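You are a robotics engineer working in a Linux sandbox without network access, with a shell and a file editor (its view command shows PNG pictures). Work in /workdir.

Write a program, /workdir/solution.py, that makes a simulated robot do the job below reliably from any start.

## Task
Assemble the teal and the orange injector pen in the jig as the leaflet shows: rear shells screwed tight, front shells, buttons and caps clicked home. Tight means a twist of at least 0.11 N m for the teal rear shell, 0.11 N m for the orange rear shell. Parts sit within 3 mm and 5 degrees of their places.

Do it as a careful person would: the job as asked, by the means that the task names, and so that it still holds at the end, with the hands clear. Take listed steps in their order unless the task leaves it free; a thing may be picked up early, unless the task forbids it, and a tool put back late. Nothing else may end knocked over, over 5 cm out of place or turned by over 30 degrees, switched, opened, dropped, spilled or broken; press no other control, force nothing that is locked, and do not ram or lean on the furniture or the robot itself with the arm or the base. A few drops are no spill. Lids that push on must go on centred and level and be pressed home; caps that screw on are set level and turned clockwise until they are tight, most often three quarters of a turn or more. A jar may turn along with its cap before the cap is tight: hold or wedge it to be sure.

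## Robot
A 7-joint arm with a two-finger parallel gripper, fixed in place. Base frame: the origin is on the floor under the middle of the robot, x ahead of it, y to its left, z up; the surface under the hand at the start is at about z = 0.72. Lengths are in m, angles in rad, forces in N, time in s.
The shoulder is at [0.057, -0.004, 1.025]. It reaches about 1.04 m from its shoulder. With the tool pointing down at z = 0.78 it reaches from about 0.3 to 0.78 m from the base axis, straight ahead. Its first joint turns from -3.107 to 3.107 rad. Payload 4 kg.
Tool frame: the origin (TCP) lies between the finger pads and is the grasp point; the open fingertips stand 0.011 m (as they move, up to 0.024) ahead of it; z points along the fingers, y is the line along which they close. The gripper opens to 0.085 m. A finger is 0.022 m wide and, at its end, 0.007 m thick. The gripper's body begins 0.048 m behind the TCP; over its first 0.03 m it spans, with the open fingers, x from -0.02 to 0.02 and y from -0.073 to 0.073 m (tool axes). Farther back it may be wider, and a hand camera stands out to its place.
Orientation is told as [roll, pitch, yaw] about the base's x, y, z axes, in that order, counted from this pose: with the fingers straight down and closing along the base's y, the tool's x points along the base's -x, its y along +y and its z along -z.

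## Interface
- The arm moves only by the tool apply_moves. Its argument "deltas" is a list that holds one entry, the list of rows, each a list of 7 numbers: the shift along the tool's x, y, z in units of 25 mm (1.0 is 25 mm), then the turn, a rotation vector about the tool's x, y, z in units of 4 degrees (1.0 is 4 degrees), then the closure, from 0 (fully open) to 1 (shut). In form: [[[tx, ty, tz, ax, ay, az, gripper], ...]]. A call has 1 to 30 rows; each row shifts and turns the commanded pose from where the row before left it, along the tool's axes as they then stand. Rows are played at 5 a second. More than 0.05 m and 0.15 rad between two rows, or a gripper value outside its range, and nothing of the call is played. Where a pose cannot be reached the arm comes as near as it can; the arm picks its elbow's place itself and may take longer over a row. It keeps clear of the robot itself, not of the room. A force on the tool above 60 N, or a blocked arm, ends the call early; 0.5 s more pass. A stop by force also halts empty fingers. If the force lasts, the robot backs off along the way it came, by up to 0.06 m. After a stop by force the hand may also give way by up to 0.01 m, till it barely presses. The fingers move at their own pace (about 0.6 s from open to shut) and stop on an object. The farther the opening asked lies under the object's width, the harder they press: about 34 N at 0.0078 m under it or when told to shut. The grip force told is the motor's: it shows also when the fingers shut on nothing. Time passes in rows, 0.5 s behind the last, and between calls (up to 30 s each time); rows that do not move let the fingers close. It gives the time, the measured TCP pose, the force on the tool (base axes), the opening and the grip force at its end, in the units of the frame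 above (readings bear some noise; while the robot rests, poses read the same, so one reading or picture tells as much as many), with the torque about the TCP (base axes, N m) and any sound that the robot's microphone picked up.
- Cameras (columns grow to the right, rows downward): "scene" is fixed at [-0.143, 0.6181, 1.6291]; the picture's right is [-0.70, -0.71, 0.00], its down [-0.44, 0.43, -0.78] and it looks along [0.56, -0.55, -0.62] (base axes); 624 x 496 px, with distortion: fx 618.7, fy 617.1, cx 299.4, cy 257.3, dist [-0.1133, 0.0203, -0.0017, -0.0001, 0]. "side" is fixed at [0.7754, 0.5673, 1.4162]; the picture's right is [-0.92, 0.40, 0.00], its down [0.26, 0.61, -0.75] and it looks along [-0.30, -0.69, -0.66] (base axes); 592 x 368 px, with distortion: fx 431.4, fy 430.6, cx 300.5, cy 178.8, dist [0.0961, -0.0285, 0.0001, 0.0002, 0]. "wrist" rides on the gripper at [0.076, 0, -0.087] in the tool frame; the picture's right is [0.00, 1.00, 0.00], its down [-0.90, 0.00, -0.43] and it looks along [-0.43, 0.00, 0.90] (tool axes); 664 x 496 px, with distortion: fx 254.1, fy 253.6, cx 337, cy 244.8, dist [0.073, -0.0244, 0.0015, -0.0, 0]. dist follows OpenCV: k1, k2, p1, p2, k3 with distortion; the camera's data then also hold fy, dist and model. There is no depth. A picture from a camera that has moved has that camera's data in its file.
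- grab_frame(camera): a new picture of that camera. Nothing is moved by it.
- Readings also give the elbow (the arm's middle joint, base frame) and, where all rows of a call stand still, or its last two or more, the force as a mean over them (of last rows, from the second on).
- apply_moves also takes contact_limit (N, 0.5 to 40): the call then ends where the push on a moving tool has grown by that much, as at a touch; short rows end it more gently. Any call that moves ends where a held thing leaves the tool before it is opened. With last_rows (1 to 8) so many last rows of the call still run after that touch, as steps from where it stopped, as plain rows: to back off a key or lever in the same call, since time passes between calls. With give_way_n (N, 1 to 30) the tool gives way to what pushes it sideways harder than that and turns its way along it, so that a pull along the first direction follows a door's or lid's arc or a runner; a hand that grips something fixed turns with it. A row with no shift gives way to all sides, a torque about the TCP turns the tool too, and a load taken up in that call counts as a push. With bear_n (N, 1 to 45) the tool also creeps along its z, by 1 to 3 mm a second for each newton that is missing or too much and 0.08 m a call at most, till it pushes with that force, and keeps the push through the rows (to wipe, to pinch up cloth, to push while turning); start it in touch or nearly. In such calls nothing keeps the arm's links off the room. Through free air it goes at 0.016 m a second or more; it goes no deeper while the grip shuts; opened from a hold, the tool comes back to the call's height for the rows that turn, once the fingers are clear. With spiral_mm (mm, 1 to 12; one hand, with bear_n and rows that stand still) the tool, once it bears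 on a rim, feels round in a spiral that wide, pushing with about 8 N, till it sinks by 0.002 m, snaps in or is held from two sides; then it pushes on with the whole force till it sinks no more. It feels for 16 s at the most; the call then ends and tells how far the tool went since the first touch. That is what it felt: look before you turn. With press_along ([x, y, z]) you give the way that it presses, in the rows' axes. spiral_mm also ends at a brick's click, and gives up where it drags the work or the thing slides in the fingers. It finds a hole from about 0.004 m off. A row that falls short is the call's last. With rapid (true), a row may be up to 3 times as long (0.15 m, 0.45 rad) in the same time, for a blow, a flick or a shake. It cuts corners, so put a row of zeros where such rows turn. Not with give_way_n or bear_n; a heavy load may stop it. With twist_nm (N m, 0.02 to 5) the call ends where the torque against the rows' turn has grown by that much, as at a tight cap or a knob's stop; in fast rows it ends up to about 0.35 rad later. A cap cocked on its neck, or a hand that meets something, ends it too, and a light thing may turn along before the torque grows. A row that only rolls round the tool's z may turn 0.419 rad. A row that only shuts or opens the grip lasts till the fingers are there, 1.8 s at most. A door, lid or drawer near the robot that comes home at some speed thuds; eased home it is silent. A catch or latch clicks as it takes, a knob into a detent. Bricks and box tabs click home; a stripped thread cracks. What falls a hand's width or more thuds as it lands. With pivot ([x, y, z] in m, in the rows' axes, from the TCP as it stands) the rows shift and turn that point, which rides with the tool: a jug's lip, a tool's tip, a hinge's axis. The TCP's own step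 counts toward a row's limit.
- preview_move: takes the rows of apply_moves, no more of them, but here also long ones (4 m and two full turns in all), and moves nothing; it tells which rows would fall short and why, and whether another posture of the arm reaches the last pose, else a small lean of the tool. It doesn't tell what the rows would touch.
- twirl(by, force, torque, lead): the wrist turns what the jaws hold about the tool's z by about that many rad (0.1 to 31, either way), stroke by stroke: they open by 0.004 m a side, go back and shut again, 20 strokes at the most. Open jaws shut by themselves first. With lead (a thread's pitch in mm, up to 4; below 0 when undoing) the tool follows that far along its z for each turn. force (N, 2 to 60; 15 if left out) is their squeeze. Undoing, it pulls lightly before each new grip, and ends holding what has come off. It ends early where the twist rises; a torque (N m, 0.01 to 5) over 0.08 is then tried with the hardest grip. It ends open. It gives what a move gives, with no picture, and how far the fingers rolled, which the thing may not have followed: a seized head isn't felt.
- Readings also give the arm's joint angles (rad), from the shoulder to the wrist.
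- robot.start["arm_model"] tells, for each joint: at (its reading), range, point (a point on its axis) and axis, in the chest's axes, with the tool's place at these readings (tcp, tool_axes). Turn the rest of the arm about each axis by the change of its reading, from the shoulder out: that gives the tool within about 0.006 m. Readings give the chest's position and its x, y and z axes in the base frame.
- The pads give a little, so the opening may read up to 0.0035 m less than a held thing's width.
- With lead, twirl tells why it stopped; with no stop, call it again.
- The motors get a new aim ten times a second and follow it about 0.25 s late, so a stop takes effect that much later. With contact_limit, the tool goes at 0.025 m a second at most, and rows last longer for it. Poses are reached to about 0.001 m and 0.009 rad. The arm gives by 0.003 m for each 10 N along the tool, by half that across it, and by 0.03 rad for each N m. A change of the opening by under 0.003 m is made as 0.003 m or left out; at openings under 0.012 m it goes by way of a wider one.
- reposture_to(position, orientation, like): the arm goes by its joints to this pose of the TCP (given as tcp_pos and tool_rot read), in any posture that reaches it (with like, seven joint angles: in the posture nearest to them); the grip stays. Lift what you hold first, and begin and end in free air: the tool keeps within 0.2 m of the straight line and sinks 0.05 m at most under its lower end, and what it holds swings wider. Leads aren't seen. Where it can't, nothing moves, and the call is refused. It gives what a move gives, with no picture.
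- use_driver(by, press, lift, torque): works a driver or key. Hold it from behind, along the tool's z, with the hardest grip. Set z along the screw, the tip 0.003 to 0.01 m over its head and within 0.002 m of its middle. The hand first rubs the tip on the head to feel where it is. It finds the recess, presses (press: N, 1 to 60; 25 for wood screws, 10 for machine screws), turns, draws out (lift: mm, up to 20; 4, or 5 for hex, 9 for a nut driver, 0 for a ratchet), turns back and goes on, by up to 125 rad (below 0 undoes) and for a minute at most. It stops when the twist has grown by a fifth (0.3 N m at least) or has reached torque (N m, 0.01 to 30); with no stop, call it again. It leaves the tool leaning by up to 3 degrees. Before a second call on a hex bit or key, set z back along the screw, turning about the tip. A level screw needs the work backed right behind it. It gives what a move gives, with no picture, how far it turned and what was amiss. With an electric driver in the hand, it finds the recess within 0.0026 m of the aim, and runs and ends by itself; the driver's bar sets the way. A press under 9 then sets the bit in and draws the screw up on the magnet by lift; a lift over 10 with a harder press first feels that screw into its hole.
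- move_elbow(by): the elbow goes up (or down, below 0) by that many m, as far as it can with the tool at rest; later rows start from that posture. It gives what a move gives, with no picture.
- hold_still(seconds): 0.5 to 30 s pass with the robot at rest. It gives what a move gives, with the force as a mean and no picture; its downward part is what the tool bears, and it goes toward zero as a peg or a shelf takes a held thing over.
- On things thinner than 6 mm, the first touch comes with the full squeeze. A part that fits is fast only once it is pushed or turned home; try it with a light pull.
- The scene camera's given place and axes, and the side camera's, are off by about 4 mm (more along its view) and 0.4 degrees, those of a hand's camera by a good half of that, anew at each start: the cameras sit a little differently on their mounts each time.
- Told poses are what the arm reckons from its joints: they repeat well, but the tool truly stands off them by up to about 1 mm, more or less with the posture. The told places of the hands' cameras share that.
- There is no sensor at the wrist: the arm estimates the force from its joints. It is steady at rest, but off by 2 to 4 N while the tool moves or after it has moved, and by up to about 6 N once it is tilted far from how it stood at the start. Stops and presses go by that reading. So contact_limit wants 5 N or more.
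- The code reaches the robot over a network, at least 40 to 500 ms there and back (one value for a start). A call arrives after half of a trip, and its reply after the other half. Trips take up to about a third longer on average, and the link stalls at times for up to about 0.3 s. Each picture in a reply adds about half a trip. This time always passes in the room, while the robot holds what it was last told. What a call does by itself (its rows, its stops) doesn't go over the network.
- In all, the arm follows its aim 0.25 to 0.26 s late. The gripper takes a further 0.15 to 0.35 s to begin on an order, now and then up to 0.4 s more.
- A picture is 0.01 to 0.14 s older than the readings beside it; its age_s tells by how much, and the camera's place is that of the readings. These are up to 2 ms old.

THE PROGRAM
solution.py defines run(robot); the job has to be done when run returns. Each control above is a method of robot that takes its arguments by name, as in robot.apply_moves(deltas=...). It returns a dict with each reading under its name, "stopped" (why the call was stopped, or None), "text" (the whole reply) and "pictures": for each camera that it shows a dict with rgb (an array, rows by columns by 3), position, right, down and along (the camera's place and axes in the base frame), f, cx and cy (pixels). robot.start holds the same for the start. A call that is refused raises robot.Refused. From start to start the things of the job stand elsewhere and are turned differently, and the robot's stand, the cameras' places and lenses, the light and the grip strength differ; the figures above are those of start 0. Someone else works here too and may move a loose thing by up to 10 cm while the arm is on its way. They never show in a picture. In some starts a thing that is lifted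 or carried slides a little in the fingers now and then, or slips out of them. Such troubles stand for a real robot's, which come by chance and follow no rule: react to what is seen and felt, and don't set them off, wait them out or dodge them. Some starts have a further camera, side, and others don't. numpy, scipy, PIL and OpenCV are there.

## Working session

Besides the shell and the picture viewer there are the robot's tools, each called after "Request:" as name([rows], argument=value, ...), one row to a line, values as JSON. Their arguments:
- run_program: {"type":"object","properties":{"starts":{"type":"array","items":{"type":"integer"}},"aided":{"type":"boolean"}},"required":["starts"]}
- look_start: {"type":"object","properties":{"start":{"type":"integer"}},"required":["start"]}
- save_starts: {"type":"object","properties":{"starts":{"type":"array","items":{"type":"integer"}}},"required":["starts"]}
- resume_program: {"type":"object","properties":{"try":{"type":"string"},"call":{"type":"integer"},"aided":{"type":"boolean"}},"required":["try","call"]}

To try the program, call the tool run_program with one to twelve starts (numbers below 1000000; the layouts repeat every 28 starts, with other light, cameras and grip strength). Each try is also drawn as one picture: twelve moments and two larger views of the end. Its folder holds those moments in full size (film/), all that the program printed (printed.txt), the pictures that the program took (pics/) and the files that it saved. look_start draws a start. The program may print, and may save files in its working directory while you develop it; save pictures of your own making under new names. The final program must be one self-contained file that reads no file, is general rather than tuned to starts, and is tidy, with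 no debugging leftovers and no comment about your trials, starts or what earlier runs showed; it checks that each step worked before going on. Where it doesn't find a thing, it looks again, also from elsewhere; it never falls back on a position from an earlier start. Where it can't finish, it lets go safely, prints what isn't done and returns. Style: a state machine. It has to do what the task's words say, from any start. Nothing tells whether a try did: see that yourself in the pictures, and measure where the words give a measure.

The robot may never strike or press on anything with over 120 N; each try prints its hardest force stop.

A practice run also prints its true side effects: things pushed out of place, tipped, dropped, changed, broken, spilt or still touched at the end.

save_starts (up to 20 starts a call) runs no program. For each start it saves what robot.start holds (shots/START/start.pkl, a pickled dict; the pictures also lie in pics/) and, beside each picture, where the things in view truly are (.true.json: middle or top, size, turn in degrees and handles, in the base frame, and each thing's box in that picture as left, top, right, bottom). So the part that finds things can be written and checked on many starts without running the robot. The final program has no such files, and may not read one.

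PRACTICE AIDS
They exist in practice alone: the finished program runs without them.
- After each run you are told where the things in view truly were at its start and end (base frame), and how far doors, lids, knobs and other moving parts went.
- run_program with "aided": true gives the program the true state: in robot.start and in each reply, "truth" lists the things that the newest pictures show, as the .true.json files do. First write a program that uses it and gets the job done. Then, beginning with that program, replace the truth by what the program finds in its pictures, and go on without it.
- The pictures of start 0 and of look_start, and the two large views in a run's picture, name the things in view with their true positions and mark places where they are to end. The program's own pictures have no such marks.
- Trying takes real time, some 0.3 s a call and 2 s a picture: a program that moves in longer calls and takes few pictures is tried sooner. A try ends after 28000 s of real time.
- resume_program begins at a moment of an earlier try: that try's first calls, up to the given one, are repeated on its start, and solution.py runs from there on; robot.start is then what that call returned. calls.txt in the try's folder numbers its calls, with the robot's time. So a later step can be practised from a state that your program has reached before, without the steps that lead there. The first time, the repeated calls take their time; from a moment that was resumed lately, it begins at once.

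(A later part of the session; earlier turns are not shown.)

```bash
cd /workdir && cat src/3_scene.py
```

```text
# ---------------------------------------------------------------- finding things

TRAY_HALF = np.array([85, 85]) * MM
JIG_HALF = np.array([85, 40]) * MM
NEST_GAP = 90 * MM
SEATS = dict(zip(PARTS, np.array([0, 4, 7, 71, 104, 66, 142, 143]) * MM))   # of each part's base, above the jig
CLUTTER_CELL = 5 * MM
TRAY_PLACES = (  # where on a tray (mm), the post that stands there, and the part that usually does
    ((-62, -60), "low ring", "nose cap"), ((0, -60), "stud", "safety cap"),
    ((-62, 0), "peg", None), ((0, 0), "short tube", None), ((62, 0), "tall tube", None),
    ((-62, 60), "stud", "trigger button"), ((0, 60), "socket", "front shell"), ((62, 60), "socket", "rear shell"))


def find_trays(views):
    """The two dark squares on the table."""
    cell = 2 * MM
    xy = grid(cell)
    dark = mosaic(views, [view.looks["dark"] for view in views], xy, PLATE)
    table = mosaic(views, [view.looks["table"] for view in views], xy, PLATE)
    size = int(np.hypot(*dark.shape))
    inner, outer = (2 * int((TRAY_HALF[0] + more) / cell) + 1 for more in (0, 8 * MM))
    found = []
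    for heading in np.arange(0, np.pi / 2, 0.02):
        spin = turn(UP * heading)[1::-1, 1::-1]
        to_grid = np.c_[spin, np.array(dark.shape[::-1]) / 2 - spin @ (size / 2, size / 2)]
        d, t = (cv2.warpAffine(m, to_grid, (size, size), flags=cv2.INTER_LINEAR | cv2.WARP_INVERSE_MAP)
                for m in (dark, table))
        rim = cv2.blur(t, (outer, outer)) * outer ** 2 - cv2.blur(t, (inner, inner)) * inner ** 2
        score = cv2.blur(d - 2 * t, (inner, inner)) + 0.5 * rim / (outer ** 2 - inner ** 2)
        for _ in COLOURS:
            _, top, _, at = cv2.minMaxLoc(score)
            found.append((top, Plate(AREA[0] + ((to_grid @ (*at, 1))[::-1] + 0.5) * cell, heading, TRAY_HALF)))
            cv2.circle(score, at, inner, -1, -1)
    trays = []
    for top, tray in sorted(found, key=lambda f: -f[0]):
        if top > 0.8 and all(other.outside(tray.middle) > 0.06 for other in trays):
            trays.append(tray)
    return trays[:2]


def floor_at(xy, plates):
    """The height of what a thing at these places rests on."""
    raised = np.zeros(xy.shape[:-1], bool)
    for plate in plates:
        raised |= plate.outside(xy) < 3 * MM
    return np.where(raised, PLATE, TABLE)


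def candidates(kind, colour, xy, floor, axes, views, frees, count):
    """The poses of a thing at places xy, with one of the axes, that match the pictures best."""
    shape = SHAPES[kind]
    spread = disc(8 + shape.hole / MM if colour else 1)
    signs = [cv2.dilate(view.looks[colour or "pale"] & free, spread) for view, free in zip(views, frees)]
    kept, centres, score = {}, [np.zeros((0, 3))], [[]]
    for axis in axes:
        lift = round(shape.length / 2 * abs(axis[2]) + shape.radius * np.hypot(axis[0], axis[1]), 4)
        if lift not in kept:
            kept[lift] = at_height(xy, floor + lift)[mosaic(views, signs, xy, floor + lift) > 0.4]
        match, seen = likeness(kind, colour, kept[lift], np.tile(axis, (len(kept[lift]), 1)), views, frees)
        centres.append(kept[lift])
        score.append(match * ramp(seen, 0.1, 0.4))
    axes = np.repeat(axes, [len(some) for some in centres[1:]], 0)
    centres, score = np.concatenate(centres), np.concatenate(score)
    things = []
    while len(things) < count and len(score) and score.max() > 0.25:
        i = score.argmax()
        things.append(Thing(kind, colour, centres[i] - axes[i] * shape.length / 2, axes[i].copy()))
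        score[(np.linalg.norm(centres - centres[i], axis=1) < 12 * MM) & (axes @ axes[i] > 0.8)] = 0
    return things


def nearest_views(views, point, count=5):
    showing = [view for view in views if sample(view.clear, view.project(point[None]))[0] > 0]
    return sorted(showing, key=lambda view: np.linalg.norm(view.eye - point))[:count]


def overlap(a, b):
    """Whether two things would run into each other."""
    for one, other in ((a, b), (b, a)):
        points, bands = one.skin(4 * MM, -2 * MM), other.bands
        h = (points[:, None] - bands[:, :3]) @ other.axis
        out = np.linalg.norm(np.cross(points - other.base, other.axis), axis=1)[:, None]
        if not one.shape.hole and ((h > 0) & (h < bands[:, 6]) & (out < bands[:, 7] - MM) & (out > other.shape.hole)).any():
            return True
    return False


def freedom(thing):
    """The moves that are open to a thing that rests on something."""
    if abs(thing.axis[2]) > 0.999:
        return SLIDING
    sharp = thing.kind != "spring"          # its coils show no height
    return twists(np.diag([4, 4, 1.5 * sharp]) * MM, [0.2 * UP, 0.06 * sharp * unit(np.cross(thing.axis, UP))])


def sloping(*slopes):
    """Axes that point all round, at each of the slopes."""
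    return np.concatenate([level(np.arange(0, 2 * np.pi, np.pi / 10)) * np.cos(a) + UP * np.sin(a) for a in slopes])


AXES = {"standing": UP[None], "inverted": -UP[None], "lying": sloping(0), "leaning": sloping(-1.1, -0.7, -0.3, 0.3, 0.7, 1.1)}
ODDS = {"standing": 1.0, "inverted": 0.85, "lying": 0.85, "leaning": 0.8}
MOUTHS = {"nose cap": 1, "trigger button": -1, "safety cap": -1}    # cups: open at the upper end, or at the lower
SURE = 0.5                                  # the least rating of a thing that needs no closer look
MATCH = 0.36                                # of one that is found
STILL_THERE = 0.25                          # and of one that is seen where it is expected


class Scene:
    """What is known of the table: plates, posts, nests, loose parts, the pens so far, and a map of all else."""

    def __init__(self):
        self.mount = np.zeros(6)
        self.plates, self.posts, self.loose = [], [], []
        self.nests = {}
        self.pens = {colour: [] for colour in COLOURS}
        self.clutter = np.full(grid(CLUTTER_CELL).shape[:2], TABLE, np.float32)
        self.table = np.ones(self.clutter.shape, bool)

    def parts(self):
        return self.loose + sum(self.pens.values(), [])

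    def things(self, *but):
        return [thing for thing in self.posts + list(self.nests.values()) + self.parts() if thing not in but]

    def seat(self, kind, colour):
        """A part as it is to sit in a pen."""
        return Thing(kind, None if kind in COLOURLESS else colour, self.nests[colour].base + SEATS[kind] * UP, UP)

    def missing(self):
        """The parts, as (kind, colour), whose place is not known."""
        wanted = [(kind, None if kind in COLOURLESS else colour) for kind in PARTS for colour in COLOURS]
        for part in self.parts():
            wanted.remove(part.name)
        return wanted

    def forget(self, part):
        for parts in (self.loose, *self.pens.values()):
            if part in parts:
                parts.remove(part)

    def rate(self, thing, views, frees, others, moves=None):
        """Fits a thing to the pictures and gives how well it then matches them, in colour and in edges."""
        moves, coiled = freedom(thing) if moves is None else moves, thing.kind == "spring" and thing.lying
        if coiled:                          # its edges are too faint to go by
            match_colours(thing, views, frees, moves)
        edges = fit([([thing], moves / 10 if coiled else moves)], nearest_views(views, thing.centre), others)[0]
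        colour, seen = likeness(*thing.name, thing.centre[None], thing.axis[None], views, frees)
        thing.dbg = (round(float(colour[0]), 2), round(float(edges), 2), round(float(seen[0]), 1))
        return np.sqrt(max(colour[0], 0) * max(edges, 0.4 * coiled * colour[0]))

    def recognise(self, thing, views, moves=None, instead_of=None):
        """Rates a thing among those that are known."""
        others = self.things(thing, instead_of)
        return self.rate(thing, views, [view.without(others) for view in views], others, moves)

    def is_seated(self, seat, views, least):
        """Whether a part that is missing is seen on its pen, with a rating above least."""
        return seat.name in self.missing() and self.recognise(seat.moved(np.eye(4)), views, SINKING) > least

    def find(self, wanted, views, xy, postures):
        """Looks at the places xy for things of the wanted (kind, colour); gives those that match well enough."""
        known = self.things()
        frees = [view.without(known) for view in views]
        floor = floor_at(xy, self.plates)
        rated = []
        for (kind, colour), posture in product(sorted(set(wanted), key=str), postures):
            axes = AXES[posture]
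            if kind in COLOURLESS:          # both ends of these look alike
                axes = axes[axes @ (0.01, 1, 9) > 0]
            for thing in candidates(kind, colour, xy, floor, axes, views, frees, wanted.count((kind, colour)) + 2):
                if len(axes) > 1:
                    match_colours(thing, views, frees, freedom(thing))
                rating = self.rate(thing, views, frees, known)
                if rating > MATCH:
                    rated.append((rating * ODDS[posture], thing))
        wanted, found = list(wanted), []
        self.rated = rated
        for score, thing in sorted(rated, key=lambda r: -r[0]):
            solid = [t for t in known + found if t not in self.posts]
            if thing.name in wanted and not any(overlap(thing, t) for t in solid):
                wanted.remove(thing.name)
                found.append(thing)
                thing.score = score
        return found

    def find_jig(self, views):
        """The teal and the orange ring between the trays that lie as far apart as the nests do."""
        xy = grid(2.5 * MM).reshape(-1, 2)
        xy = xy[np.linalg.norm(xy - np.mean([tray.middle for tray in self.plates], 0), axis=1) < 0.2]
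        clears = [view.clear for view in views]
        teal, orange = ([(self.rate(ring, views, clears, []), ring)
                         for ring in candidates("nest", colour, xy, np.full(len(xy), PLATE), UP[None], views, clears, 4)]
                        for colour in COLOURS)
        pairs = [(p + q, a, b) for p, a in teal for q, b in orange
                 if abs(np.linalg.norm(a.base - b.base) - NEST_GAP) < 6 * MM]
        if pairs:
            self.nests = dict(zip(COLOURS, max(pairs, key=lambda pair: pair[0])[1:]))
        return bool(pairs)

    def occupied(self, views, reach, shun=11):
        """The places on the table, within a reach of the plates, at which something small may stand or lie.

        The middles of bulky things are left out, and so many steps of what adjoins them."""
        xy = grid(CLUTTER_CELL)
        green = cv2.erode(np.uint8(mosaic(views, [view.looks["table"] for view in views], xy, TABLE) > 0.6), disc(3))
        self.table = cv2.fillConvexPoly(np.zeros_like(green), cv2.convexHull(cv2.findNonZero(green)), 1) > 0
        bare = mosaic(views, [cv2.erode(view.bare, disc(3)) for view in views], xy, floor_at(xy, self.plates) + 5 * MM)
        near = np.min([plate.outside(xy) for plate in self.plates], 0)
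        taken = np.uint8(bare < 0.6)
        bulk = cv2.erode(taken & (near > 0), disc(7))
        for _ in range(shun):
            bulk = cv2.dilate(bulk, disc(1.5)) & taken & (near > 0)
        places = xy[(taken > bulk) & (cv2.dilate(np.uint8(self.table), disc(3)) > 0) & (near < reach)]
        return (places[:, None] + np.array([(1, 1), (1, -1), (-1, 1), (-1, -1)]) * CLUTTER_CELL / 4).reshape(-1, 2)

    def lay_out(self, views):
        """Finds the trays and the jig, and the error of the camera's mount."""
        self.plates = find_trays(views)
        if len(self.plates) < 2:
            return False
        for view in views:
            view.know_plates(self.plates)
        if not self.find_jig(views):
            return False
        shells = [(kind, colour) for kind in ("front shell", "rear shell") for colour in COLOURS]
        self.calibrate(views, self.find(shells, views, self.occupied(views, 0.0), ["standing"]))
        teal, orange = (self.nests[colour].base[:2] for colour in COLOURS)
        self.plates = find_trays(views) + [Plate((teal + orange) / 2, np.arctan2(*(teal - orange)[::-1]), JIG_HALF)]
        return len(self.plates) == 3

    def take_stock(self, views):
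        """Keeps the loose parts that are still where they were, and looks for those that are missing."""
        self.loose = [part for part in self.loose if self.recognise(part, views) > MATCH]
        xy = self.occupied(views, 0.22)
        if not self.posts:
            self.loose += self.find([want for want in self.missing() if want[1]], views, xy, ["standing"])
            self.calibrate(views, self.loose)
            self.set_posts()
        self.loose += self.find([want for want in self.missing() if want[1]], views, xy, AXES)
        self.loose += self.find([want for want in self.missing() if not want[1]], views, xy, ["standing", "lying"])
        if self.missing():
            self.loose += self.find(self.missing(), views, self.occupied(views, 1.0, 0), AXES)
        for part in self.loose:
            self.tell_ends(part, views)

    def tell_ends(self, part, views):
        """Turns what is known of a part end for end, if the pictures show it the other way round."""
        if part.kind in MOUTHS:
            evidence = 0.05 + MOUTHS[part.kind] * gape(part, views, self.things(part))
        else:
            evidence = taper(part, views, self.things(part)) if part.kind == "plunger rod" and part.lying else 0
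        if evidence < 0:
            part.flip()

    def follow_trays(self, views):
        """Moves a tray that has been pushed, and its posts, to where it is now."""
        for seen in find_trays(views):
            tray = min(self.plates[:2], key=lambda plate: np.linalg.norm(plate.middle - seen.middle))
            seen.heading = tray.heading + (seen.heading - tray.heading + np.pi / 4) % (np.pi / 2) - np.pi / 4
            if np.linalg.norm(seen.middle - tray.middle) > 5 * MM or abs(seen.heading - tray.heading) > 0.06:
                for post in self.posts:
                    if tray.outside(post.base[:2]) < 0:
                        post.base[:2] = seen.place(tray.local(post.base[:2]))
                tray.middle, tray.heading = seen.middle, seen.heading

    def calibrate(self, views, parts):
        """Corrects the camera's mount and the places of the nests and of standing parts, all at once."""
        things = list(self.nests.values()) + [part for part in parts if part.axis[2] > 0.999 and part.kind != "spring"]
        fit([([thing], SLIDING) for thing in things], views, mount=self.mount, blurs=(4, 3, 2, 1.3, 0.9, 0.6, 0.5, 0.5))

    def set_posts(self):
        """Puts the posts on the trays, each turned and mirrored the way that its parts show."""
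        self.posts = []
        places = np.array([place for place, _, _ in TRAY_PLACES]) * MM
        for tray in self.plates[:2]:
            ways = [tray.place(places[:, ::swap] * (sx, sy)) for swap in (1, -1) for sx in (1, -1) for sy in (1, -1)]
            votes = [sum(part.kind == kind and np.linalg.norm(part.base[:2] - xy) < 25 * MM
                         for xy, (_, _, kind) in zip(way, TRAY_PLACES) for part in self.loose) for way in ways]
            for way, vote in zip(ways, votes):
                if vote == max(votes):
                    self.posts += [Thing(post, None, np.r_[xy, PLATE], UP) for xy, (_, post, _) in zip(way, TRAY_PLACES)]

    def map_clutter(self, views):
        """The height of whatever else stands on the table: the space through which nothing known is seen."""
        xy = grid(CLUTTER_CELL)
        known = self.things()
        through = [cv2.morphologyEx(view.bare | ~view.without(known, 2 * MM), cv2.MORPH_CLOSE, disc(1))
                   for view in views]
        through = [cv2.erode(packed(t > 127), disc(1)) & view.clear for t, view in zip(through, views)]
        self.clutter[:] = TABLE
        filled = self.table
        for z in np.arange(PLATE + 5 * MM, 1.0, 0.01):
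            reached = filled | np.roll(filled, int(z > 0.75), 0)
            points = at_height(xy[reached], z)
            passes = sum(sample(t, view.project(points)) > 0.5 for t, view in zip(through, views))
            filled = np.zeros_like(filled)
            filled[reached] = passes < (2 if z < 0.8 else 1)
            self.clutter[filled] = z + 0.01
```

```bash
cd /workdir && cat src/4_arm.py src/5_plan.py
```

```text
# ---------------------------------------------------------------- the arm

SHOULDER = np.array([0.06, 0.0, 1.025])
UPPER_ARM, FOREARM, HAND = 0.4208, 0.3143, 0.3095
REACH = 0.722                               # from the shoulder to the wrist, with the elbow still a little bent
STROKE = 85 * MM
GIVE = 0.7 * MM                             # how far the arm yields to each newton from below
SPLAY = 0.13                                # how far outward it then yields, as a share of that
TOLD_ZERO = np.diag([-1.0, 1.0, -1.0])      # the tool's axes when roll, pitch and yaw read 0
CAMERA_AHEAD = np.diag([1.0, -1.0, -1.0])


class Setback(Exception):
    """A step did not go as it should."""


def pose_of(stances):
    """The tool's poses for stances: (distance, bearing, height, lean outward, lean to the left, heading).

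    A stance is told from the robot's axis. At heading 0 the camera is on the far side of the hand."""
    distance, bearing, height, out, left, heading = np.moveaxis(np.array(stances, float), -1, 0)
    axes = (turn(np.multiply.outer(bearing, UP)) @ turn(np.stack([left, -out, 0 * out], -1))
            @ turn(np.multiply.outer(heading, UP)) @ CAMERA_AHEAD)
    return frame(axes, at_height(distance[..., None] * level(bearing)[..., :2], height))


def stance_of(poses):
    x, y, z = poses[:, :3, 3].T
    bearing = np.arctan2(y, x)
    axes = turn(-bearing[:, None] * UP) @ poses[:, :3, :3] @ CAMERA_AHEAD
    lean = unit(np.cross(UP, axes[:, :, 2])) * np.arccos(axes[:, 2, 2:].clip(-1, 1))
    twist = turn(-lean) @ axes
    return np.c_[np.hypot(x, y), bearing, z, -lean[:, 1], lean[:, 0], np.arctan2(twist[:, 1, 0], twist[:, 0, 0])]


def wrist_of(poses):
    return poses[:, :3, 3] - HAND * poses[:, :3, 2] - SHOULDER


def strain(poses):
    """How awkward each pose is for the arm; infinite where the arm cannot take it."""
    stance, wrist = stance_of(poses), wrist_of(poses)
    lean, heading, span = np.hypot(stance[:, 3], stance[:, 4]), stance[:, 5], np.linalg.norm(wrist, axis=1)
    way = unit(wrist)
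    along = ((UPPER_ARM ** 2 - FOREARM ** 2 + span ** 2) / (2 * span)).clip(-UPPER_ARM, UPPER_ARM)[:, None]
    forearm = unit(wrist - along * way - np.sqrt(UPPER_ARM ** 2 - along ** 2) * unit(UP - way * way[:, 2:]))
    bend = np.arccos((forearm * poses[:, :3, 2]).sum(1).clip(-1, 1))
    downward = (np.cross(forearm, poses[:, :3, 2]) * unit(np.cross(UP, way))).sum(1)
    possible = (span > 0.29) & (span < REACH) & (lean < 1.1) & (bend < 1.9) & (abs(heading) < 2.7)
    cost = 1.5 * lean + 2 * lean ** 2 + 0.15 * heading ** 2 + ramp(span, 0.68, REACH) + 6 * ramp(downward, 0.3, -0.3)
    return np.where(possible, cost, np.inf)


def paced(poses, shift=45 * MM, spin=0.13):
    """Poses along the way through the given ones, a row apart, that start and end gently."""
    turns = Rotation.from_matrix(poses[:, :3, :3])
    steps = np.maximum(np.linalg.norm(np.diff(poses[:, :3, 3], axis=0), axis=1) / shift,
                       (turns[:-1].inv() * turns[1:]).magnitude() / spin)
    marks = np.r_[0, np.cumsum(steps + 1e-9)]
    sizes = np.ones(int(marks[-1] + 2))
    sizes[[0, -1]] = 0.5
    at = (np.cumsum(sizes) / sizes.sum() * marks[-1]).clip(0, marks[-1])
    return list(frame(Slerp(marks, turns)(at).as_matrix(), np.array([np.interp(at, marks, x) for x in poses[:, :3, 3].T]).T))


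class Arm:
    """Turns poses into rows, and keeps the newest readings."""

    def __init__(self, robot):
        self.robot = robot
        self.heard = ""
        self.read(robot.start)
        self.aim, self.aim_opening = self.pose, STROKE

    def read(self, reply):
        self.pose = frame(Rotation.from_euler("xyz", reply["tool_rot"]).as_matrix() @ TOLD_ZERO, reply["tcp_pos"])
        self.opening = reply["width"]
        self.stopped = reply["stopped"] or ("out of reach" if "out of reach" in reply["text"] else None)
        self.force, self.joints = np.array(reply["contact_force"]), reply["joint angles"]
        self.heard += str(reply.get("heard", ""))

    def play(self, poses, **options):
        """Goes through the poses, one in each row; False if a call was stopped."""
        rows, closure = [], float(np.clip(1 - self.aim_opening / STROKE, 0, 1))
        for pose in poses:
            step, self.aim = np.linalg.inv(self.aim) @ pose, pose
            spin = Rotation.from_matrix(step[:3, :3]).as_rotvec(degrees=True)
            rows.append(np.r_[step[:3, 3] / (25 * MM), spin / 4, closure].tolist())
        for first in range(0, len(rows), 30):
            self.read(self.robot.apply_moves(deltas=[rows[first:first + 30]], **options))
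            if self.stopped:
                self.aim = self.pose
                return False
        return True

    def go(self, *legs):
        """Moves through free air along legs of poses, and comes to rest at the end of the last."""
        poses = [self.aim]
        for leg in legs:
            leg = np.concatenate([poses[-1][None], np.reshape(leg, (-1, 4, 4))])
            poses += paced(leg) if np.ptp(leg, axis=0).max() > 1e-4 else []
        if not self.play(poses[1:] + poses[-1:]):
            raise Setback(f"the arm was stopped ({self.stopped})")
        self.settle()

    def settle(self):
        """Draws the reckoned aim toward the measured pose, so that the two cannot drift apart."""
        miss = self.pose[:3, 3] - self.aim[:3, 3]
        spin = Rotation.from_matrix(self.pose[:3, :3] @ self.aim[:3, :3].T).as_rotvec()
        share = 0.3 if np.linalg.norm(miss) < 2 * MM and np.linalg.norm(spin) < 0.015 else 1.0
        self.aim = frame(turn(share * spin) @ self.aim[:3, :3], self.aim[:3, 3] + share * miss)

    def feel(self, pose, limit):
        """Moves straight toward a pose; True if it met a force of the limit on the way."""
        return not self.play(paced(np.array([self.aim, pose])), contact_limit=limit)

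    def bear(self, poses, force, **options):
        """Builds up a downward push, keeps it through the poses, and takes it off; False if the call was stopped."""
        way = -UP - SPLAY * unit(self.aim[:3, 3] * (1, 1, 0))
        through = self.play([self.aim] * 8 + list(poses), bear_n=force,
                            press_along=(unit(way) @ self.aim[:3, :3]).tolist(), **options)
        back = -way * GIVE * max(self.force[2] - 2, 0)
        self.play([frame(self.aim[:3, :3], self.aim[:3, 3] + back)] * 2)
        self.aim = self.pose
        return through

    def rolled(self, angle):
        """Poses, a row apart, that roll the tool about its own axis."""
        steps = np.linspace(0, angle, 2 + int(abs(angle) / 0.41))[1:]
        return list(self.aim @ frame(turn(steps[:, None] * UP), np.zeros(3)))

    def grip(self, opening):
        self.aim_opening = opening
        self.play([self.aim])

    def unfold(self, stance):
        """Goes by the joints to a stance, with the elbow up."""
        pose = pose_of(stance)
        angles = Rotation.from_matrix(pose[:3, :3] @ TOLD_ZERO).as_euler("xyz")
        self.read(self.robot.reposture_to(position=pose[:3, 3].tolist(), orientation=angles.tolist(),
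                                          like=[float(stance[1]), 0.4, 0.0, 1.4, 0.0, 1.3, float(stance[5])]))
        self.aim = self.pose

    def look(self, mount):
        return View(self.robot.grab_frame(camera="wrist")["pictures"]["wrist"], self.pose, self.opening, mount)


# ---------------------------------------------------------------- planning

MARGINS = (2, 4, 8, 14)                     # mm of room at the sides of the hand, from the least to plenty
CROWDING = np.array([0, 2.5, 1.0, 0.5])     # what it costs to lack each of them
SLACKS = dict(zip(PARTS, np.array([6, 12, 30, 8, 10, 8, 2, 4]) * MM))   # how far above its seat a part may be let go
CRUISE = PLATE + 88 * MM                    # above any standing part, even one that has been moved
SLIP = 22 * MM                              # room under a carried part, in case it slides in the fingers
TILTS = np.radians([0, 10, 20, 30, 40, 50, 60, 75, 90, 105, 120])    # between the fingers and a held part's axis
DEPTHS = np.array([3.5, 5.5, 8, 11, 15]) * MM                        # of that axis, behind the fingertips' corner
SPINS = frame(turn(np.multiply.outer(np.arange(24) * np.pi / 12, UP)), np.zeros(3))


@lru_cache(None)
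def hand_points(closed, opened):
    """Points on the surface of the hand, with the fingers anywhere between two openings."""
    both = np.array([hand_boxes(closed), hand_boxes(opened)])
    points = []
    for low, high in zip(both[:, :, 0].min(0), both[:, :, 1].max(0)):
        gap = 3.5 * MM if high[2] > -12 * MM else 9 * MM
        ticks = [np.linspace(a, b, int((b - a) / gap) + 2) for a, b in zip(low, high)]
        block = np.stack(np.meshgrid(*ticks), -1).reshape(-1, 3)
        points.append(block[((block == low) | (block == high)).any(1)])
    return np.concatenate(points)


@lru_cache(None)
def grasps(kind):
    """The ways to hold a part: the tool's poses in the part's frame, the widths, and the costs upright and lying."""
    shape, found = SHAPES[kind], []
    frail = 3 * MM if kind == "spring" else 0.0         # its last coils give no hold
    along = np.arange(frail + 0.25 * MM, shape.length - frail, 0.5 * MM)
    radii = shape.radii[np.searchsorted(shape.tops, along)]
    skin = Thing(kind, None, np.zeros(3), UP).skin(3 * MM)
    skin, tip = skin[skin[:, 1] >= 0], fingertip(2 * shape.radius)
    for tilt, side, depth, height in product(TILTS, (1, -1), DEPTHS, np.linspace(-6 * MM, shape.length + 6 * MM, 32)):
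        axis = np.array([side * np.sin(tilt), 0, -np.cos(tilt)])
        normal = np.array([side * np.cos(tilt), 0, np.sin(tilt)])
        base = np.array([np.sign(normal[0]) * 11 * MM, 0, tip]) - depth * normal - height * axis
        x, _, z = (base + along[:, None] * axis).T
        inset = np.minimum.reduce([11 * MM - abs(x), tip - z, z - tip + 37.5 * MM])
        radius = radii[inset > 0].max(initial=0)
        touch = (inset > 0) & (radii > radius - 0.1 * MM)
        hold = inset[touch].max(initial=0)
        if hold < 2.8 * MM or (tilt == 0 and side < 0):
            continue
        part = frame(np.c_[np.cross((0, 1, 0), axis), (0, 1, 0), axis], base)
        boxes = hand_boxes(2 * radius) + np.array([(-2.5, 0.2, -2.5), (2.5, 0, 2.5)]) * MM
        boxes, points = boxes[boxes[:, 1, 1] > 0], placed(part, skin)[:, None]
        if ((points > boxes[:, 0]) & (points < boxes[:, 1])).all(-1).any():
            continue
        contact = 0.5 * MM * touch.sum()
        cost = (6 * ramp(hold, 11 * MM, 2 * MM) + 4 * ramp(hold, 6 * MM, 3 * MM) + 2 * ramp(contact, 20 * MM, 0)
                + abs(x[touch].mean()) / (8 * MM))
        lever = abs(along[touch].mean() - shape.length / 2) / contact
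        found.append((np.linalg.inv(part), 2 * radius, cost, cost + lever))
    return [np.array(column) for column in zip(*found)]


def load_points(held, slip=SLIP):
    """Points on a held part, where it lies in the tool's frame and where it may slide to."""
    skin = held.skin(6 * MM)
    return np.r_[skin, skin + slip * held.axis * np.sign(held.axis[2])]


def aligned(pose, held, goal):
    """The pose, next to the given one, at which a thing that lies in the tool's frame comes to lie on a goal."""
    axes = turn(np.cross(pose[:3, :3] @ held.axis, goal.axis)) @ pose[:3, :3]
    return frame(axes, goal.base - axes @ held.base)


@dataclass
class Spot:
    """Where the hand takes or leaves a part: its pose, its opening, and how far above its place the part is let go."""
    pose: np.ndarray
    opening: float
    drop: float


@dataclass
class Move:
    """How a part gets to a goal; grip is the part as it is to lie in the tool's frame."""
    part: Thing
    goal: Thing
    grip: Thing
    width: float
    pick: Spot
    place: Spot


class Relief:
    """The height of everything on the table, widened by each of the MARGINS."""

    def __init__(self, scene, *but):
        clutter = np.kron(scene.clutter, np.ones((round(CLUTTER_CELL / MM),) * 2, np.float32))
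        corners = np.array([(1, 1), (1, -1), (-1, -1), (-1, 1)])
        patches = [(PLATE, plate.place(corners * plate.half)) for plate in scene.plates]
        patches += [(hull[:, 2].max() + 0.5 * MM, hull[:, :2]) for thing in scene.things(*but) for hull in thing.hulls()]
        layers = [np.zeros_like(clutter)]
        for z, points in sorted(patches, key=lambda patch: patch[0]):
            cv2.fillConvexPoly(layers[0], cv2.convexHull(np.int32((points - AREA[0])[:, ::-1] / MM)), float(z))
        layers[0] = np.maximum(layers[0], clutter)
        for widening in np.diff(np.r_[0, MARGINS]):
            layers.append(cv2.dilate(layers[-1], disc(widening)))
        self.heights = np.stack(layers[1:], -1)
        self.vacant = cv2.distanceTransform(np.uint8((layers[0] < TABLE + MM) & cv2.resize(
            np.uint8(scene.table), clutter.shape[::-1], interpolation=cv2.INTER_NEAREST)), cv2.DIST_L2, 5) * MM

    def rise(self, poses, points, floor=TABLE):
        """How far each pose has to rise till the points that ride with it are clear, for each margin."""
        at = placed(poses, points)
        i, j = np.moveaxis(np.int32((at[..., :2] - AREA[0]) / MM).clip(0, np.array(self.vacant.shape) - 1), -1, 0)
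        return (np.maximum(self.heights[i, j], floor) - at[..., 2:]).max(1) + 1.5 * MM

    def overhead(self, poses, points):
        """How far each pose has to rise to pass well over everything."""
        return (self.rise(poses, points, CRUISE)[:, 2] + 9 * MM).clip(0)

    def route(self, start, end, points):
        """Legs that lead from one pose up, across, and down to the end, or as near to it from above as is clear."""
        a, b = stance_of(np.array([start, end]))
        t = np.linspace(0, 1, 2 + int(max(np.linalg.norm(end[:3, 3] - start[:3, 3]) / 0.01, abs(b - a)[3:].max() / 0.08)))
        for bow in (0, 0.05, 0.1, 0.2):
            stances = a + t[:, None] * (b - a)
            stances[:, 0] -= bow * np.sin(np.pi * t)
            poses = pose_of(stances)
            least = stances[:, 2] + self.overhead(poses, points)
            wrist = wrist_of(poses)
            most = stances[:, 2] - wrist[:, 2] + np.sqrt(((REACH + 3 * MM) ** 2 - (wrist[:, :2] ** 2).sum(1)).clip(0))
            if (least < most).all():
                break
        stances[:, 2] = np.maximum(np.minimum(least.max(), most), least)
        poses = pose_of(stances)
        return poses[0], poses[1:], raised(end, least[-1] - b[2])

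    def crowding(self, poses, points, slack):
        """What it costs that each pose lacks room, and how far it has to stay above where it should be."""
        rise = self.rise(poses, points)
        drop = rise[:, 0].clip(0)
        cost = (rise > drop[:, None]) @ CROWDING + 1.5 * ramp(rise[:, 0], -4 * MM, 0) + (drop > 0) * (4 + drop / (4 * MM))
        return np.where(drop > slack, np.inf, cost), drop

    def best_spot(self, poses, strains, grip, width, slack, least):
        """The best of the poses for a hand that grips a part at that width, if one costs under least, and its cost."""
        spot, load = None, load_points(grip)
        for room, extra in ((12 * MM, 0.0), (7 * MM, 1.5)):
            opening = max(width + room, 2 * grip.shape.radius + 4 * MM)
            points = hand_points(width, opening)
            bounds = extra + strains + self.crowding(poses, points[points[:, 2] > 21 * MM], slack)[0]
            for i in np.argsort(bounds):
                if bounds[i] >= least:
                    break
                pose = poses[i:i + 1]
                (cost,), (drop,) = self.crowding(pose, points, slack)
                if extra + strains[i] + cost < least:
                    cost += extra + max(strains[i], strain(raised(pose, self.overhead(pose, np.r_[points, load])))[0])
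                    if cost < least:
                        least, spot = cost, Spot(raised(pose[0], drop), opening, drop)
        return spot, least

    def plan(self, part, goal, slack=0.0):
        """The best way to take a part and to bring it to a goal, or None."""
        tools, widths, upright, lying = grasps(part.kind)
        own = upright if min(abs(part.axis[2]), abs(goal.axis[2])) > 0.9 else lying
        poses = np.array([part.pose, goal.pose])[:, None, None] @ SPINS @ tools[:, None]
        lifts = (CRUISE - np.array([part.base[2], goal.base[2]])).clip(0.02)[:, None, None]
        strains = np.maximum(*(strain(p.reshape(-1, 4, 4)) for p in (poses, raised(poses, lifts)))).reshape(poses.shape[:3])
        bounds = own + strains.min(2).sum(0)
        least, move = np.inf, None
        for i in np.argsort(bounds):
            if bounds[i] >= least:
                break
            grip = Thing(part.kind, part.colour, np.zeros(3), UP).moved(np.linalg.inv(tools[i]))
            pick, taking = self.best_spot(poses[0, i], strains[0, i], grip, widths[i], 0, least - own[i] - strains[1, i].min())
            if pick:
                place, leaving = self.best_spot(poses[1, i], strains[1, i], grip, widths[i], slack, least - own[i] - taking)
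                if place:
                    least, move = own[i] + taking + leaving, Move(part, goal, grip, widths[i], pick, place)
        self.cost = least
        return move

    def put_aside(self, move, pose, held):
        """The move, changed so that the part that is held at a pose goes to a free place, or else back."""
        part = held.moved(pose)
        for goal in self.asides(part):
            poses = goal.pose @ SPINS @ np.linalg.inv(part.pose) @ pose
            place, _ = self.best_spot(poses, strain(poses), held, move.width, 0, np.inf)
            if place:
                return replace(move, goal=goal, place=place)
        return replace(move, goal=move.part, place=move.pick)

    def asides(self, part):
        """The ways in which a part can be put on a free place of the table: upright, or lying ready to be stood up."""
        xy = grid(5 * MM)
        merit = (np.minimum(self.vacant[2::5, 2::5], 0.08) - 0.03 * np.linalg.norm(xy - part.centre[:2], axis=-1)
                 - (abs(np.linalg.norm(xy, axis=-1) - 0.53) - 0.08).clip(0))
        place = np.r_[xy[np.unravel_index(merit.argmax(), merit.shape)], TABLE]
        standing = Thing(part.kind, part.colour, place, UP)
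        if not part.upright or np.linalg.norm(place - part.base) > 20 * MM:
            yield standing
        for angle in () if part.upright else (1.6, -1.6, 0.8, -0.8, 2.4, -2.4, 0):
            axis = level(np.arctan2(place[1], place[0]) + angle)
            lying = Thing(part.kind, part.colour, place + part.shape.radius * UP - axis * part.shape.length / 2, axis)
            if self.plan(lying, standing):
                yield lying

    def viewpoint(self, point, start, points, earlier):
        """A pose near the start that shows a point at a slant, beside the fingers, and not as earlier views do."""
        bearing = np.arctan2(point[1], point[0])
        axes = pose_of([(0, bearing, 0, lean, 0, heading) for lean in (0, 0.3, 0.6) for heading in np.linspace(-2.4, 2.4, 17)])
        poses = np.concatenate([frame(axes[:, :3, :3], point) @ frame(np.eye(3), np.array([-20, side, -25]) * MM)
                                for side in (-110, 110)])
        rise = self.overhead(poses, points)
        poses = raised(poses, rise)
        cost = (strain(poses) + 20 * rise + 4 * np.linalg.norm(poses[:, :3, 3] - start[:3, 3], axis=1)
                + 0.7 * abs(stance_of(poses) - stance_of(start[None]))[:, 3:].max(1))
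        for view in earlier:
            cost += 8 * ramp(np.linalg.norm(placed(poses, CAMERA[None])[:, 0] - view.eye, axis=1), 0.22, 0)
        return poses[cost.argmin()]


def first_move(scene, part, seat=None, without=()):
    """A move that brings a part to a seat, or else aside, as if some other parts were not there; or None."""
    relief = Relief(scene, part, *without)
    if seat:
        return relief.plan(part, seat, SLACKS[part.kind])
    return next(filter(None, (relief.plan(part, goal) for goal in relief.asides(part))), None)


def next_move(scene, seat):
    """The move that brings a seat nearer to being filled, or None.

    Parts that have fallen over, or that a growing pen would shut in, are stood on a free place first."""
    def distance(part, *others):
        return min(np.linalg.norm((part.centre - other.centre)[:2]) for other in others)

    awkward = [part for part in scene.loose
               if not part.upright or distance(part, *scene.nests.values()) < 55 * MM + SEATS[part.kind] / 4]
    parts = awkward or [part for part in scene.loose if part.name == seat.name]
    parts.sort(key=lambda part: distance(part, seat))
    for goal in (None,) if awkward else (seat, None):
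        for part in parts:
            if move := first_move(scene, part, goal):
                return move
        for part in parts:
            around = [other for other in scene.loose if other is not part and distance(other, part, goal or part) < 0.12]
            if around and first_move(scene, part, goal, around):
                for other in sorted(around, key=lambda other: distance(other, part, goal or part)):
                    if move := first_move(scene, other):
                        return move
    return None
```

```bash
cd /workdir && cat src/6_job.py
```

```text
# ---------------------------------------------------------------- the job

CLICKING = ("front shell", "trigger button", "safety cap")
THREAD = 6 * MM                             # how far a rear shell sinks as it is screwed on
TOLERANCE = 3 * MM
OVERWEIGHT = 4.5                            # N, far more than a part weighs
SQUEEZE = 9 * MM                            # how far under a part's width the fingers are told to close
ARCS = ((0.50, 0.85, 7, 0.0, -1.57), (0.70, 0.65, 6, 0.35, 0.0), (0.64, 0.65, 6, 0.0, 1.57))
PATIENCE = 30                               # the effort spent on one step at most: a move counts 1, a setback 3


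class Job:
    """The state machine. Each state does one thing, checks it, and returns the state that follows."""

    def __init__(self, robot):
        self.arm, self.scene = Arm(robot), Scene()
        self.todo = [(kind, colour) for kind in PARTS for colour in COLOURS]
        self.move = self.held = None
        self.mounting = self.unsure = False
        self.surveys = self.effort = self.tare = 0

    def run(self):
        state = self.begin
        while state:
            try:
                state = state()
            except (Setback, self.arm.robot.Refused) as trouble:
                print(f"Setback in state {state.__name__}: {trouble}")
                self.effort += 3
                state = self.recover if self.effort < PATIENCE else self.give_up

    # What the states share.

    @property
    def nest(self):
        return self.scene.nests[self.todo[0][1]]

    @property
    def pen(self):
        return self.scene.pens[self.todo[0][1]]

    @property
    def begun(self):
        """Whether the part whose turn it is sits on its pen already."""
        return bool(self.pen) and self.pen[-1].kind == self.todo[0][0]

    @property
    def holding(self):
        return self.held is not None and abs(self.arm.opening - self.move.width) < 3 * MM

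    def seat(self):
        """The part whose turn it is, as it is to be let go."""
        seat = self.scene.seat(*self.todo[0])
        seat.base += (seat.kind == "rear shell") * THREAD * UP
        return seat

    def home(self):
        return 0.5, stance_of(self.arm.pose[None])[0, 1], 1.03, 0, 0, ARCS[0][4]

    def body(self, slip=SLIP):
        """Points on the hand and on what it holds, in the tool's frame."""
        hand = hand_points(*sorted((round(self.arm.opening, 3), self.arm.aim_opening)))
        return np.r_[hand, load_points(self.held, slip)] if self.held else hand

    def above(self, pose, height):
        """The pose, raised or lowered till the hand and its load are just above a height."""
        return raised(pose, height + 10 * MM - placed(pose, self.body(0.0))[:, 2].min())

    def travel(self, pose):
        """Goes over everything to a pose, or to the lowest clear place above it."""
        self.arm.go(*Relief(self.scene).route(self.arm.aim, pose, self.body()))

    def look(self):
        view = self.arm.look(self.scene.mount)
        view.know_plates(self.scene.plates)
        return view

    def look_at(self, thing, earlier=()):
        """A close picture of a thing's upper end, from another side than the earlier ones."""
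        relief, point = Relief(self.scene), np.r_[thing.centre[:2], thing.top - 10 * MM]
        self.arm.go(*relief.route(self.arm.aim, relief.viewpoint(point, self.arm.aim, self.body(), earlier), self.body()))
        return self.look()

    def look_round(self, thing):
        first = self.look_at(thing)
        return [first, self.look_at(thing, [first])]

    def update_scene(self, views, least):
        """Takes stock of the table. The part whose turn it is counts as on its pen if it rates above least there."""
        if self.move and self.scene.is_seated(self.seat(), views, least):
            self.pen.append(self.seat())
        self.scene.take_stock(views)
        self.scene.map_clutter(views)

    def sight_held(self, view):
        """Finds out from a picture whether the held part has slid down in the fingers, or moved otherwise."""
        pose = self.arm.pose
        x, y, z = pose[:3, :3].T
        sinking = twists([4 * MM * UP, 0.8 * MM * x, 0.8 * MM * y], [0.015 * y])
        swinging = twists([4 * MM * x, 0.8 * MM * y, 4 * MM * z], [0.1 * y])
        guesses = []
        for sunk, moves, doubt in ((0, sinking, 0.0), (8, sinking, 0.1), (17, sinking, 0.1), (0, swinging, 0.15)):
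            part = self.held.moved(raised(pose, -sunk * MM))
            share = fit([([part], moves)], [view], self.scene.things())[0]
            if moves is sinking:
                part = self.held.moved(raised(pose, part.base[2] - self.held.moved(pose).base[2]))
            guesses.append((share - doubt, part.moved(np.linalg.inv(pose))))
        seen = max(guesses, key=lambda guess: guess[0])[1]
        seen.base[1] = seen.axis[1] = 0
        self.guesses = guesses
        if np.linalg.norm(seen.base - self.held.base) > 2 * MM:
            self.held = seen

    def sight_pen(self, view):
        """Corrects the place of the pen by a picture. The jig stands fast, so the search is a narrow one."""
        sharp = [thing for thing in [self.nest, *self.pen] if thing.colour]
        others = self.scene.things(*sharp) + ([self.held.moved(self.arm.pose)] if self.held else [])
        before = self.nest.base
        fit([(sharp, SLIDING / 3)], [view], others, blurs=(1.3, 0.9, 0.6, 0.5))
        middle = (before + self.nest.base)[:2] / 2
        for thing in [self.nest, *self.pen]:
            thing.base = np.r_[middle, thing.base[2]]

    def over_pen(self, opening, rise, heading):
        """Brings the fingers over the pen; gives the pose at which their tips are that far above its nest's floor."""
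        def pose():
            x, y, z = self.nest.base
            return pose_of((np.hypot(x, y), np.arctan2(y, x), z + rise + fingertip(opening), 0, 0, heading))

        self.travel(raised(pose(), 0.02))
        self.arm.grip(opening)
        self.sight_pen(self.look())
        self.arm.go(raised(pose(), 0.012))
        return pose()

    def touch(self, pose):
        """Lowers the fingertips onto the pen; gives how far above a pose they meet it."""
        if not self.arm.feel(raised(pose, -8 * MM), 6):
            raise Setback(f"the {self.pen[-1]} is not felt")
        return self.arm.pose[2, 3] - pose[2, 3]

    def let_go(self):
        self.held = None
        if self.arm.opening > self.arm.aim_opening + 2 * MM:
            self.arm.grip(self.arm.opening + 8 * MM)

    def step_done(self):
        self.todo.pop(0)
        self.effort = 0
        return self.choose

    # The states.

    def begin(self):
        with suppress(self.arm.robot.Refused):
            self.arm.unfold(self.home())
        self.arm.grip(STROKE)
        return self.survey

    def survey(self):
        """Takes pictures along three arcs over the table, from other places each time, and finds things in them."""
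        scene, side = self.scene, (1 if self.arm.pose[1, 3] > 0 else -1) * (1 + 0.12 * (self.surveys % 3))
        views, relief = [], Relief(scene)
        self.surveys += 1
        for distance, span, count, lean, heading in ARCS:
            for bearing in np.linspace(span, -span, count) * side:
                pose = pose_of((distance, bearing, 0.94, lean, 0, -heading * (-1) ** self.surveys))
                self.arm.go(*relief.route(self.arm.aim, pose, self.body()))
                views.append(self.arm.look(scene.mount))
            side = -side
        if len(scene.plates) < 3 and not scene.lay_out(views):
            raise Setback("the trays and the jig are not found")
        scene.follow_trays(views)
        for colour in COLOURS:
            views += self.look_round([scene.nests[colour], *scene.pens[colour]][-1])
        for view in views:
            view.know_plates(scene.plates)
        if self.begun:
            self.pen.pop()
        self.update_scene(views, MATCH)
        for part in [part for part in scene.loose if not part.upright or scene.recognise(part, views) < SURE]:
            views += self.look_round(part)
        self.update_scene(views, STILL_THERE)
        self.unsure = False
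        return self.choose

    def choose(self):
        """Plans what comes next: the part whose turn it is to its seat, or else a part out of the way."""
        if not self.todo:
            return self.finish
        self.effort += 1
        if self.effort > PATIENCE:
            return self.give_up
        if self.unsure:
            return self.recover
        seat = self.seat()
        if self.begun:
            return self.screw if seat.kind == "rear shell" else self.press
        if not any(part.name == seat.name for part in self.scene.loose):
            raise Setback(f"the {seat} is not found")
        self.move = next_move(self.scene, seat)
        if not self.move:
            raise Setback(f"no way to bring the {seat} to its seat is open")
        self.mounting = self.move.goal is seat
        return self.approach

    def approach(self):
        """Goes over the part and makes sure, from two heights, that it is still there.

        A spring shows no sharp rim, so it takes pictures from its sides as well to place it."""
        move, part = self.move, self.move.part
        self.arm.grip(move.pick.opening)
        planned, views = part.centre, self.look_round(part) if part.kind == "spring" else []
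        self.travel(move.pick.pose)
        for last in (False, True):
            views.append(self.look())
            if self.scene.recognise(part, views) < STILL_THERE:
                self.scene.forget(part)
                raise Setback(f"the {part} is not where it was")
            if np.linalg.norm(part.centre - planned) > 3 * MM:
                return self.choose
            if not last:
                self.arm.go(self.above(aligned(move.pick.pose, move.grip, part), part.top))
        return self.grasp

    def grasp(self):
        move, arm = self.move, self.arm
        self.tare = arm.force[2]
        if arm.feel(aligned(move.pick.pose, move.grip, move.part), 10):
            raise Setback(f"the hand met something at the {move.part}")
        arm.grip(move.width - SQUEEZE)
        self.scene.forget(move.part)
        self.held = move.part.moved(np.linalg.inv(arm.pose))
        self.held.base[1] = self.held.axis[1] = 0
        if not self.holding:
            raise Setback(f"the {move.part} is not gripped")
        return self.lift

    def lift(self):
        """Raises the part a little and weighs it. One that is wedged brings its tray along, and is set down again."""
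        start = self.arm.pose
        for height in (15 * MM, 30 * MM, 45 * MM):
            self.arm.go(raised(start, height))
            if self.tare - self.arm.force[2] < OVERWEIGHT:
                return self.carry
        self.arm.go(start)
        self.let_go()
        self.effort += PATIENCE // 4
        raise Setback(f"the {self.move.part} is stuck fast")

    def carry(self):
        self.travel(self.move.place.pose)
        return self.line_up

    def line_up(self):
        """Sees how the part lies in the fingers and where the pen stands, and brings the one over the other."""
        move = self.move
        for _ in range(2):
            if not self.holding:
                raise Setback(f"the {move.part} has left the fingers")
            view, entry = self.look(), move.goal.top if not move.goal.upright else move.goal.base[2] + 16 * MM
            if move.part.kind != "spring":
                self.sight_held(view)
            if self.mounting:
                self.sight_pen(view)
                move.goal.base[:2], entry = self.nest.base[:2], [self.nest, *self.pen][-1].top
            self.arm.go(self.above(aligned(move.place.pose, self.held, move.goal), entry))
        return self.insert

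    def insert(self):
        """Lowers the part till it is felt to rest; one that is caught on a rim feels round for its way in."""
        move, arm = self.move, self.arm
        pose = raised(aligned(move.place.pose, self.held, move.goal), move.place.drop)
        allowed = 20 * MM if not self.mounting else 5 * MM if move.part.kind == "trigger button" else 8 * MM
        arm.heard = ""
        arm.feel(raised(pose, 0.0 if move.place.drop else -3 * MM), 8)
        for _ in range(3 * self.mounting):
            height = arm.pose[2, 3] - pose[2, 3]
            if height < allowed or not self.holding:
                break
            arm.bear([], 8, spiral_mm=3)
            arm.feel(raised(arm.aim, pose[2, 3] - arm.aim[2, 3] - 1 * MM), 8)
            if arm.pose[2, 3] - pose[2, 3] > height - 5 * MM:
                break
        if not self.holding:
            raise Setback(f"the {move.part} has left the fingers")
        if arm.pose[2, 3] - pose[2, 3] > allowed:
            raise Setback(f"the {move.part} is caught above its place")
        return self.release

    def release(self):
        move = self.move
        self.arm.grip(move.place.opening)
        self.held = None
        self.arm.go(self.above(self.arm.aim, move.goal.top + move.place.drop))
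        return self.check

    def check(self):
        """Looks, from a second side if need be, whether the part that was let go is in its place."""
        part, views = self.move.goal, []
        (self.pen if self.mounting else self.scene.loose).append(part)
        for least in (MATCH, STILL_THERE if self.mounting else MATCH):
            views.append(self.look_at(part, views))
            seen = part.moved(np.eye(4))
            if self.scene.recognise(seen, views, SINKING if self.mounting else None, part) > least:
                break
        else:
            self.scene.forget(part)
            raise Setback(f"the {part} is not seen where it was let go")
        if not self.mounting:
            part.base, part.axis = seen.base, seen.axis
            self.scene.tell_ends(part, views)
            return self.choose
        loose = part.kind == "rear shell" or (part.kind in CLICKING and "snap" not in self.arm.heard)
        return self.choose if loose or seen.base[2] - part.base[2] > TOLERANCE else self.step_done()

    def press(self):
        """Feels with shut fingers how high the part sits, and presses one that clicks till it is heard to."""
        arm, part = self.arm, self.pen[-1]
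        pose = self.over_pen(0.0, SEATS[part.kind] + part.shape.length, stance_of(arm.aim[None])[0, 5])
        height = self.touch(pose)
        if part.kind in CLICKING and height < 2 * TOLERANCE:
            for force in (14, 26, 34):
                if "snap" not in arm.heard:
                    arm.bear([], force)
            arm.go(raised(pose, 12 * MM))
            height = self.touch(pose)
        arm.go(raised(pose, 0.02))
        if abs(height) > TOLERANCE:
            raise Setback(f"the {part} sits {height / MM:.0f} mm off its seat")
        return self.step_done()

    def screw(self):
        """Turns the rear shell by its stub while the fingertips bear on its shoulder, which holds the pen in its nest.

        It is tight when it is down and a second whole stroke under the firmest push no longer sinks it: the pen
        has then slipped in its nest, which takes more than the twist that is asked for."""
        arm, shell = self.arm, self.pen[-1]
        stub, heading, firm = 2 * shell.shape.radii[-1], 2.6, 0
        pose = self.over_pen(stub + 7 * MM, SEATS[shell.kind] + shell.shape.bottoms[-1], heading)
        height = self.touch(pose)
        for _ in range(9):
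            if not -TOLERANCE < height < THREAD + TOLERANCE:
                break
            arm.grip(0.0)
            if abs(arm.opening - stub) > 2.5 * MM:
                raise Setback(f"the stub of the {shell} is not gripped")
            force = 12 if height > 4.5 * MM else 25 if height > 2.6 * MM else 38
            firm += arm.bear(arm.rolled(2 * heading), force, twist_nm=0.6) and force == 38
            arm.grip(stub + 7 * MM)
            arm.go(raised(arm.aim, 20 * MM))
            arm.play(arm.rolled(stance_of(arm.aim[None])[0, 5] - heading))
            arm.go(raised(pose, height + 11 * MM))
            before, height = height, self.touch(pose)
            if firm > 1 and force == 38 and abs(before - height) < 0.7 * MM:
                arm.go(raised(pose, 0.025))
                shell.base = self.scene.seat(*self.todo[0]).base
                return self.step_done()
        raise Setback(f"the {shell} does not screw down")

    def recover(self):
        """Puts down a part that is still held; else gets clear, to look everything over."""
        self.unsure = True
        self.arm.play([self.arm.aim])
        if self.holding:
            self.move = Relief(self.scene).put_aside(self.move, self.arm.pose, self.held)
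            self.mounting = False
            return self.carry
        self.let_go()
        self.travel(pose_of(self.home()))
        return self.begin

    def finish(self):
        with suppress(Setback, self.arm.robot.Refused):
            self.travel(pose_of(self.home()))
        print("Both pens are assembled.")

    def give_up(self):
        with suppress(Setback, self.arm.robot.Refused):
            if self.holding:
                pose = Relief(self.scene).put_aside(self.move, self.arm.pose, self.held).place.pose
                self.travel(pose)
                self.arm.feel(raised(pose, -3 * MM), 8)
        with suppress(Setback, self.arm.robot.Refused):
            self.let_go()
            self.travel(pose_of(self.home()))
        print("Not done:", ", ".join(f"{kind} of the {colour} pen" for kind, colour in self.todo))


def run(robot):
    Job(robot).run()
```

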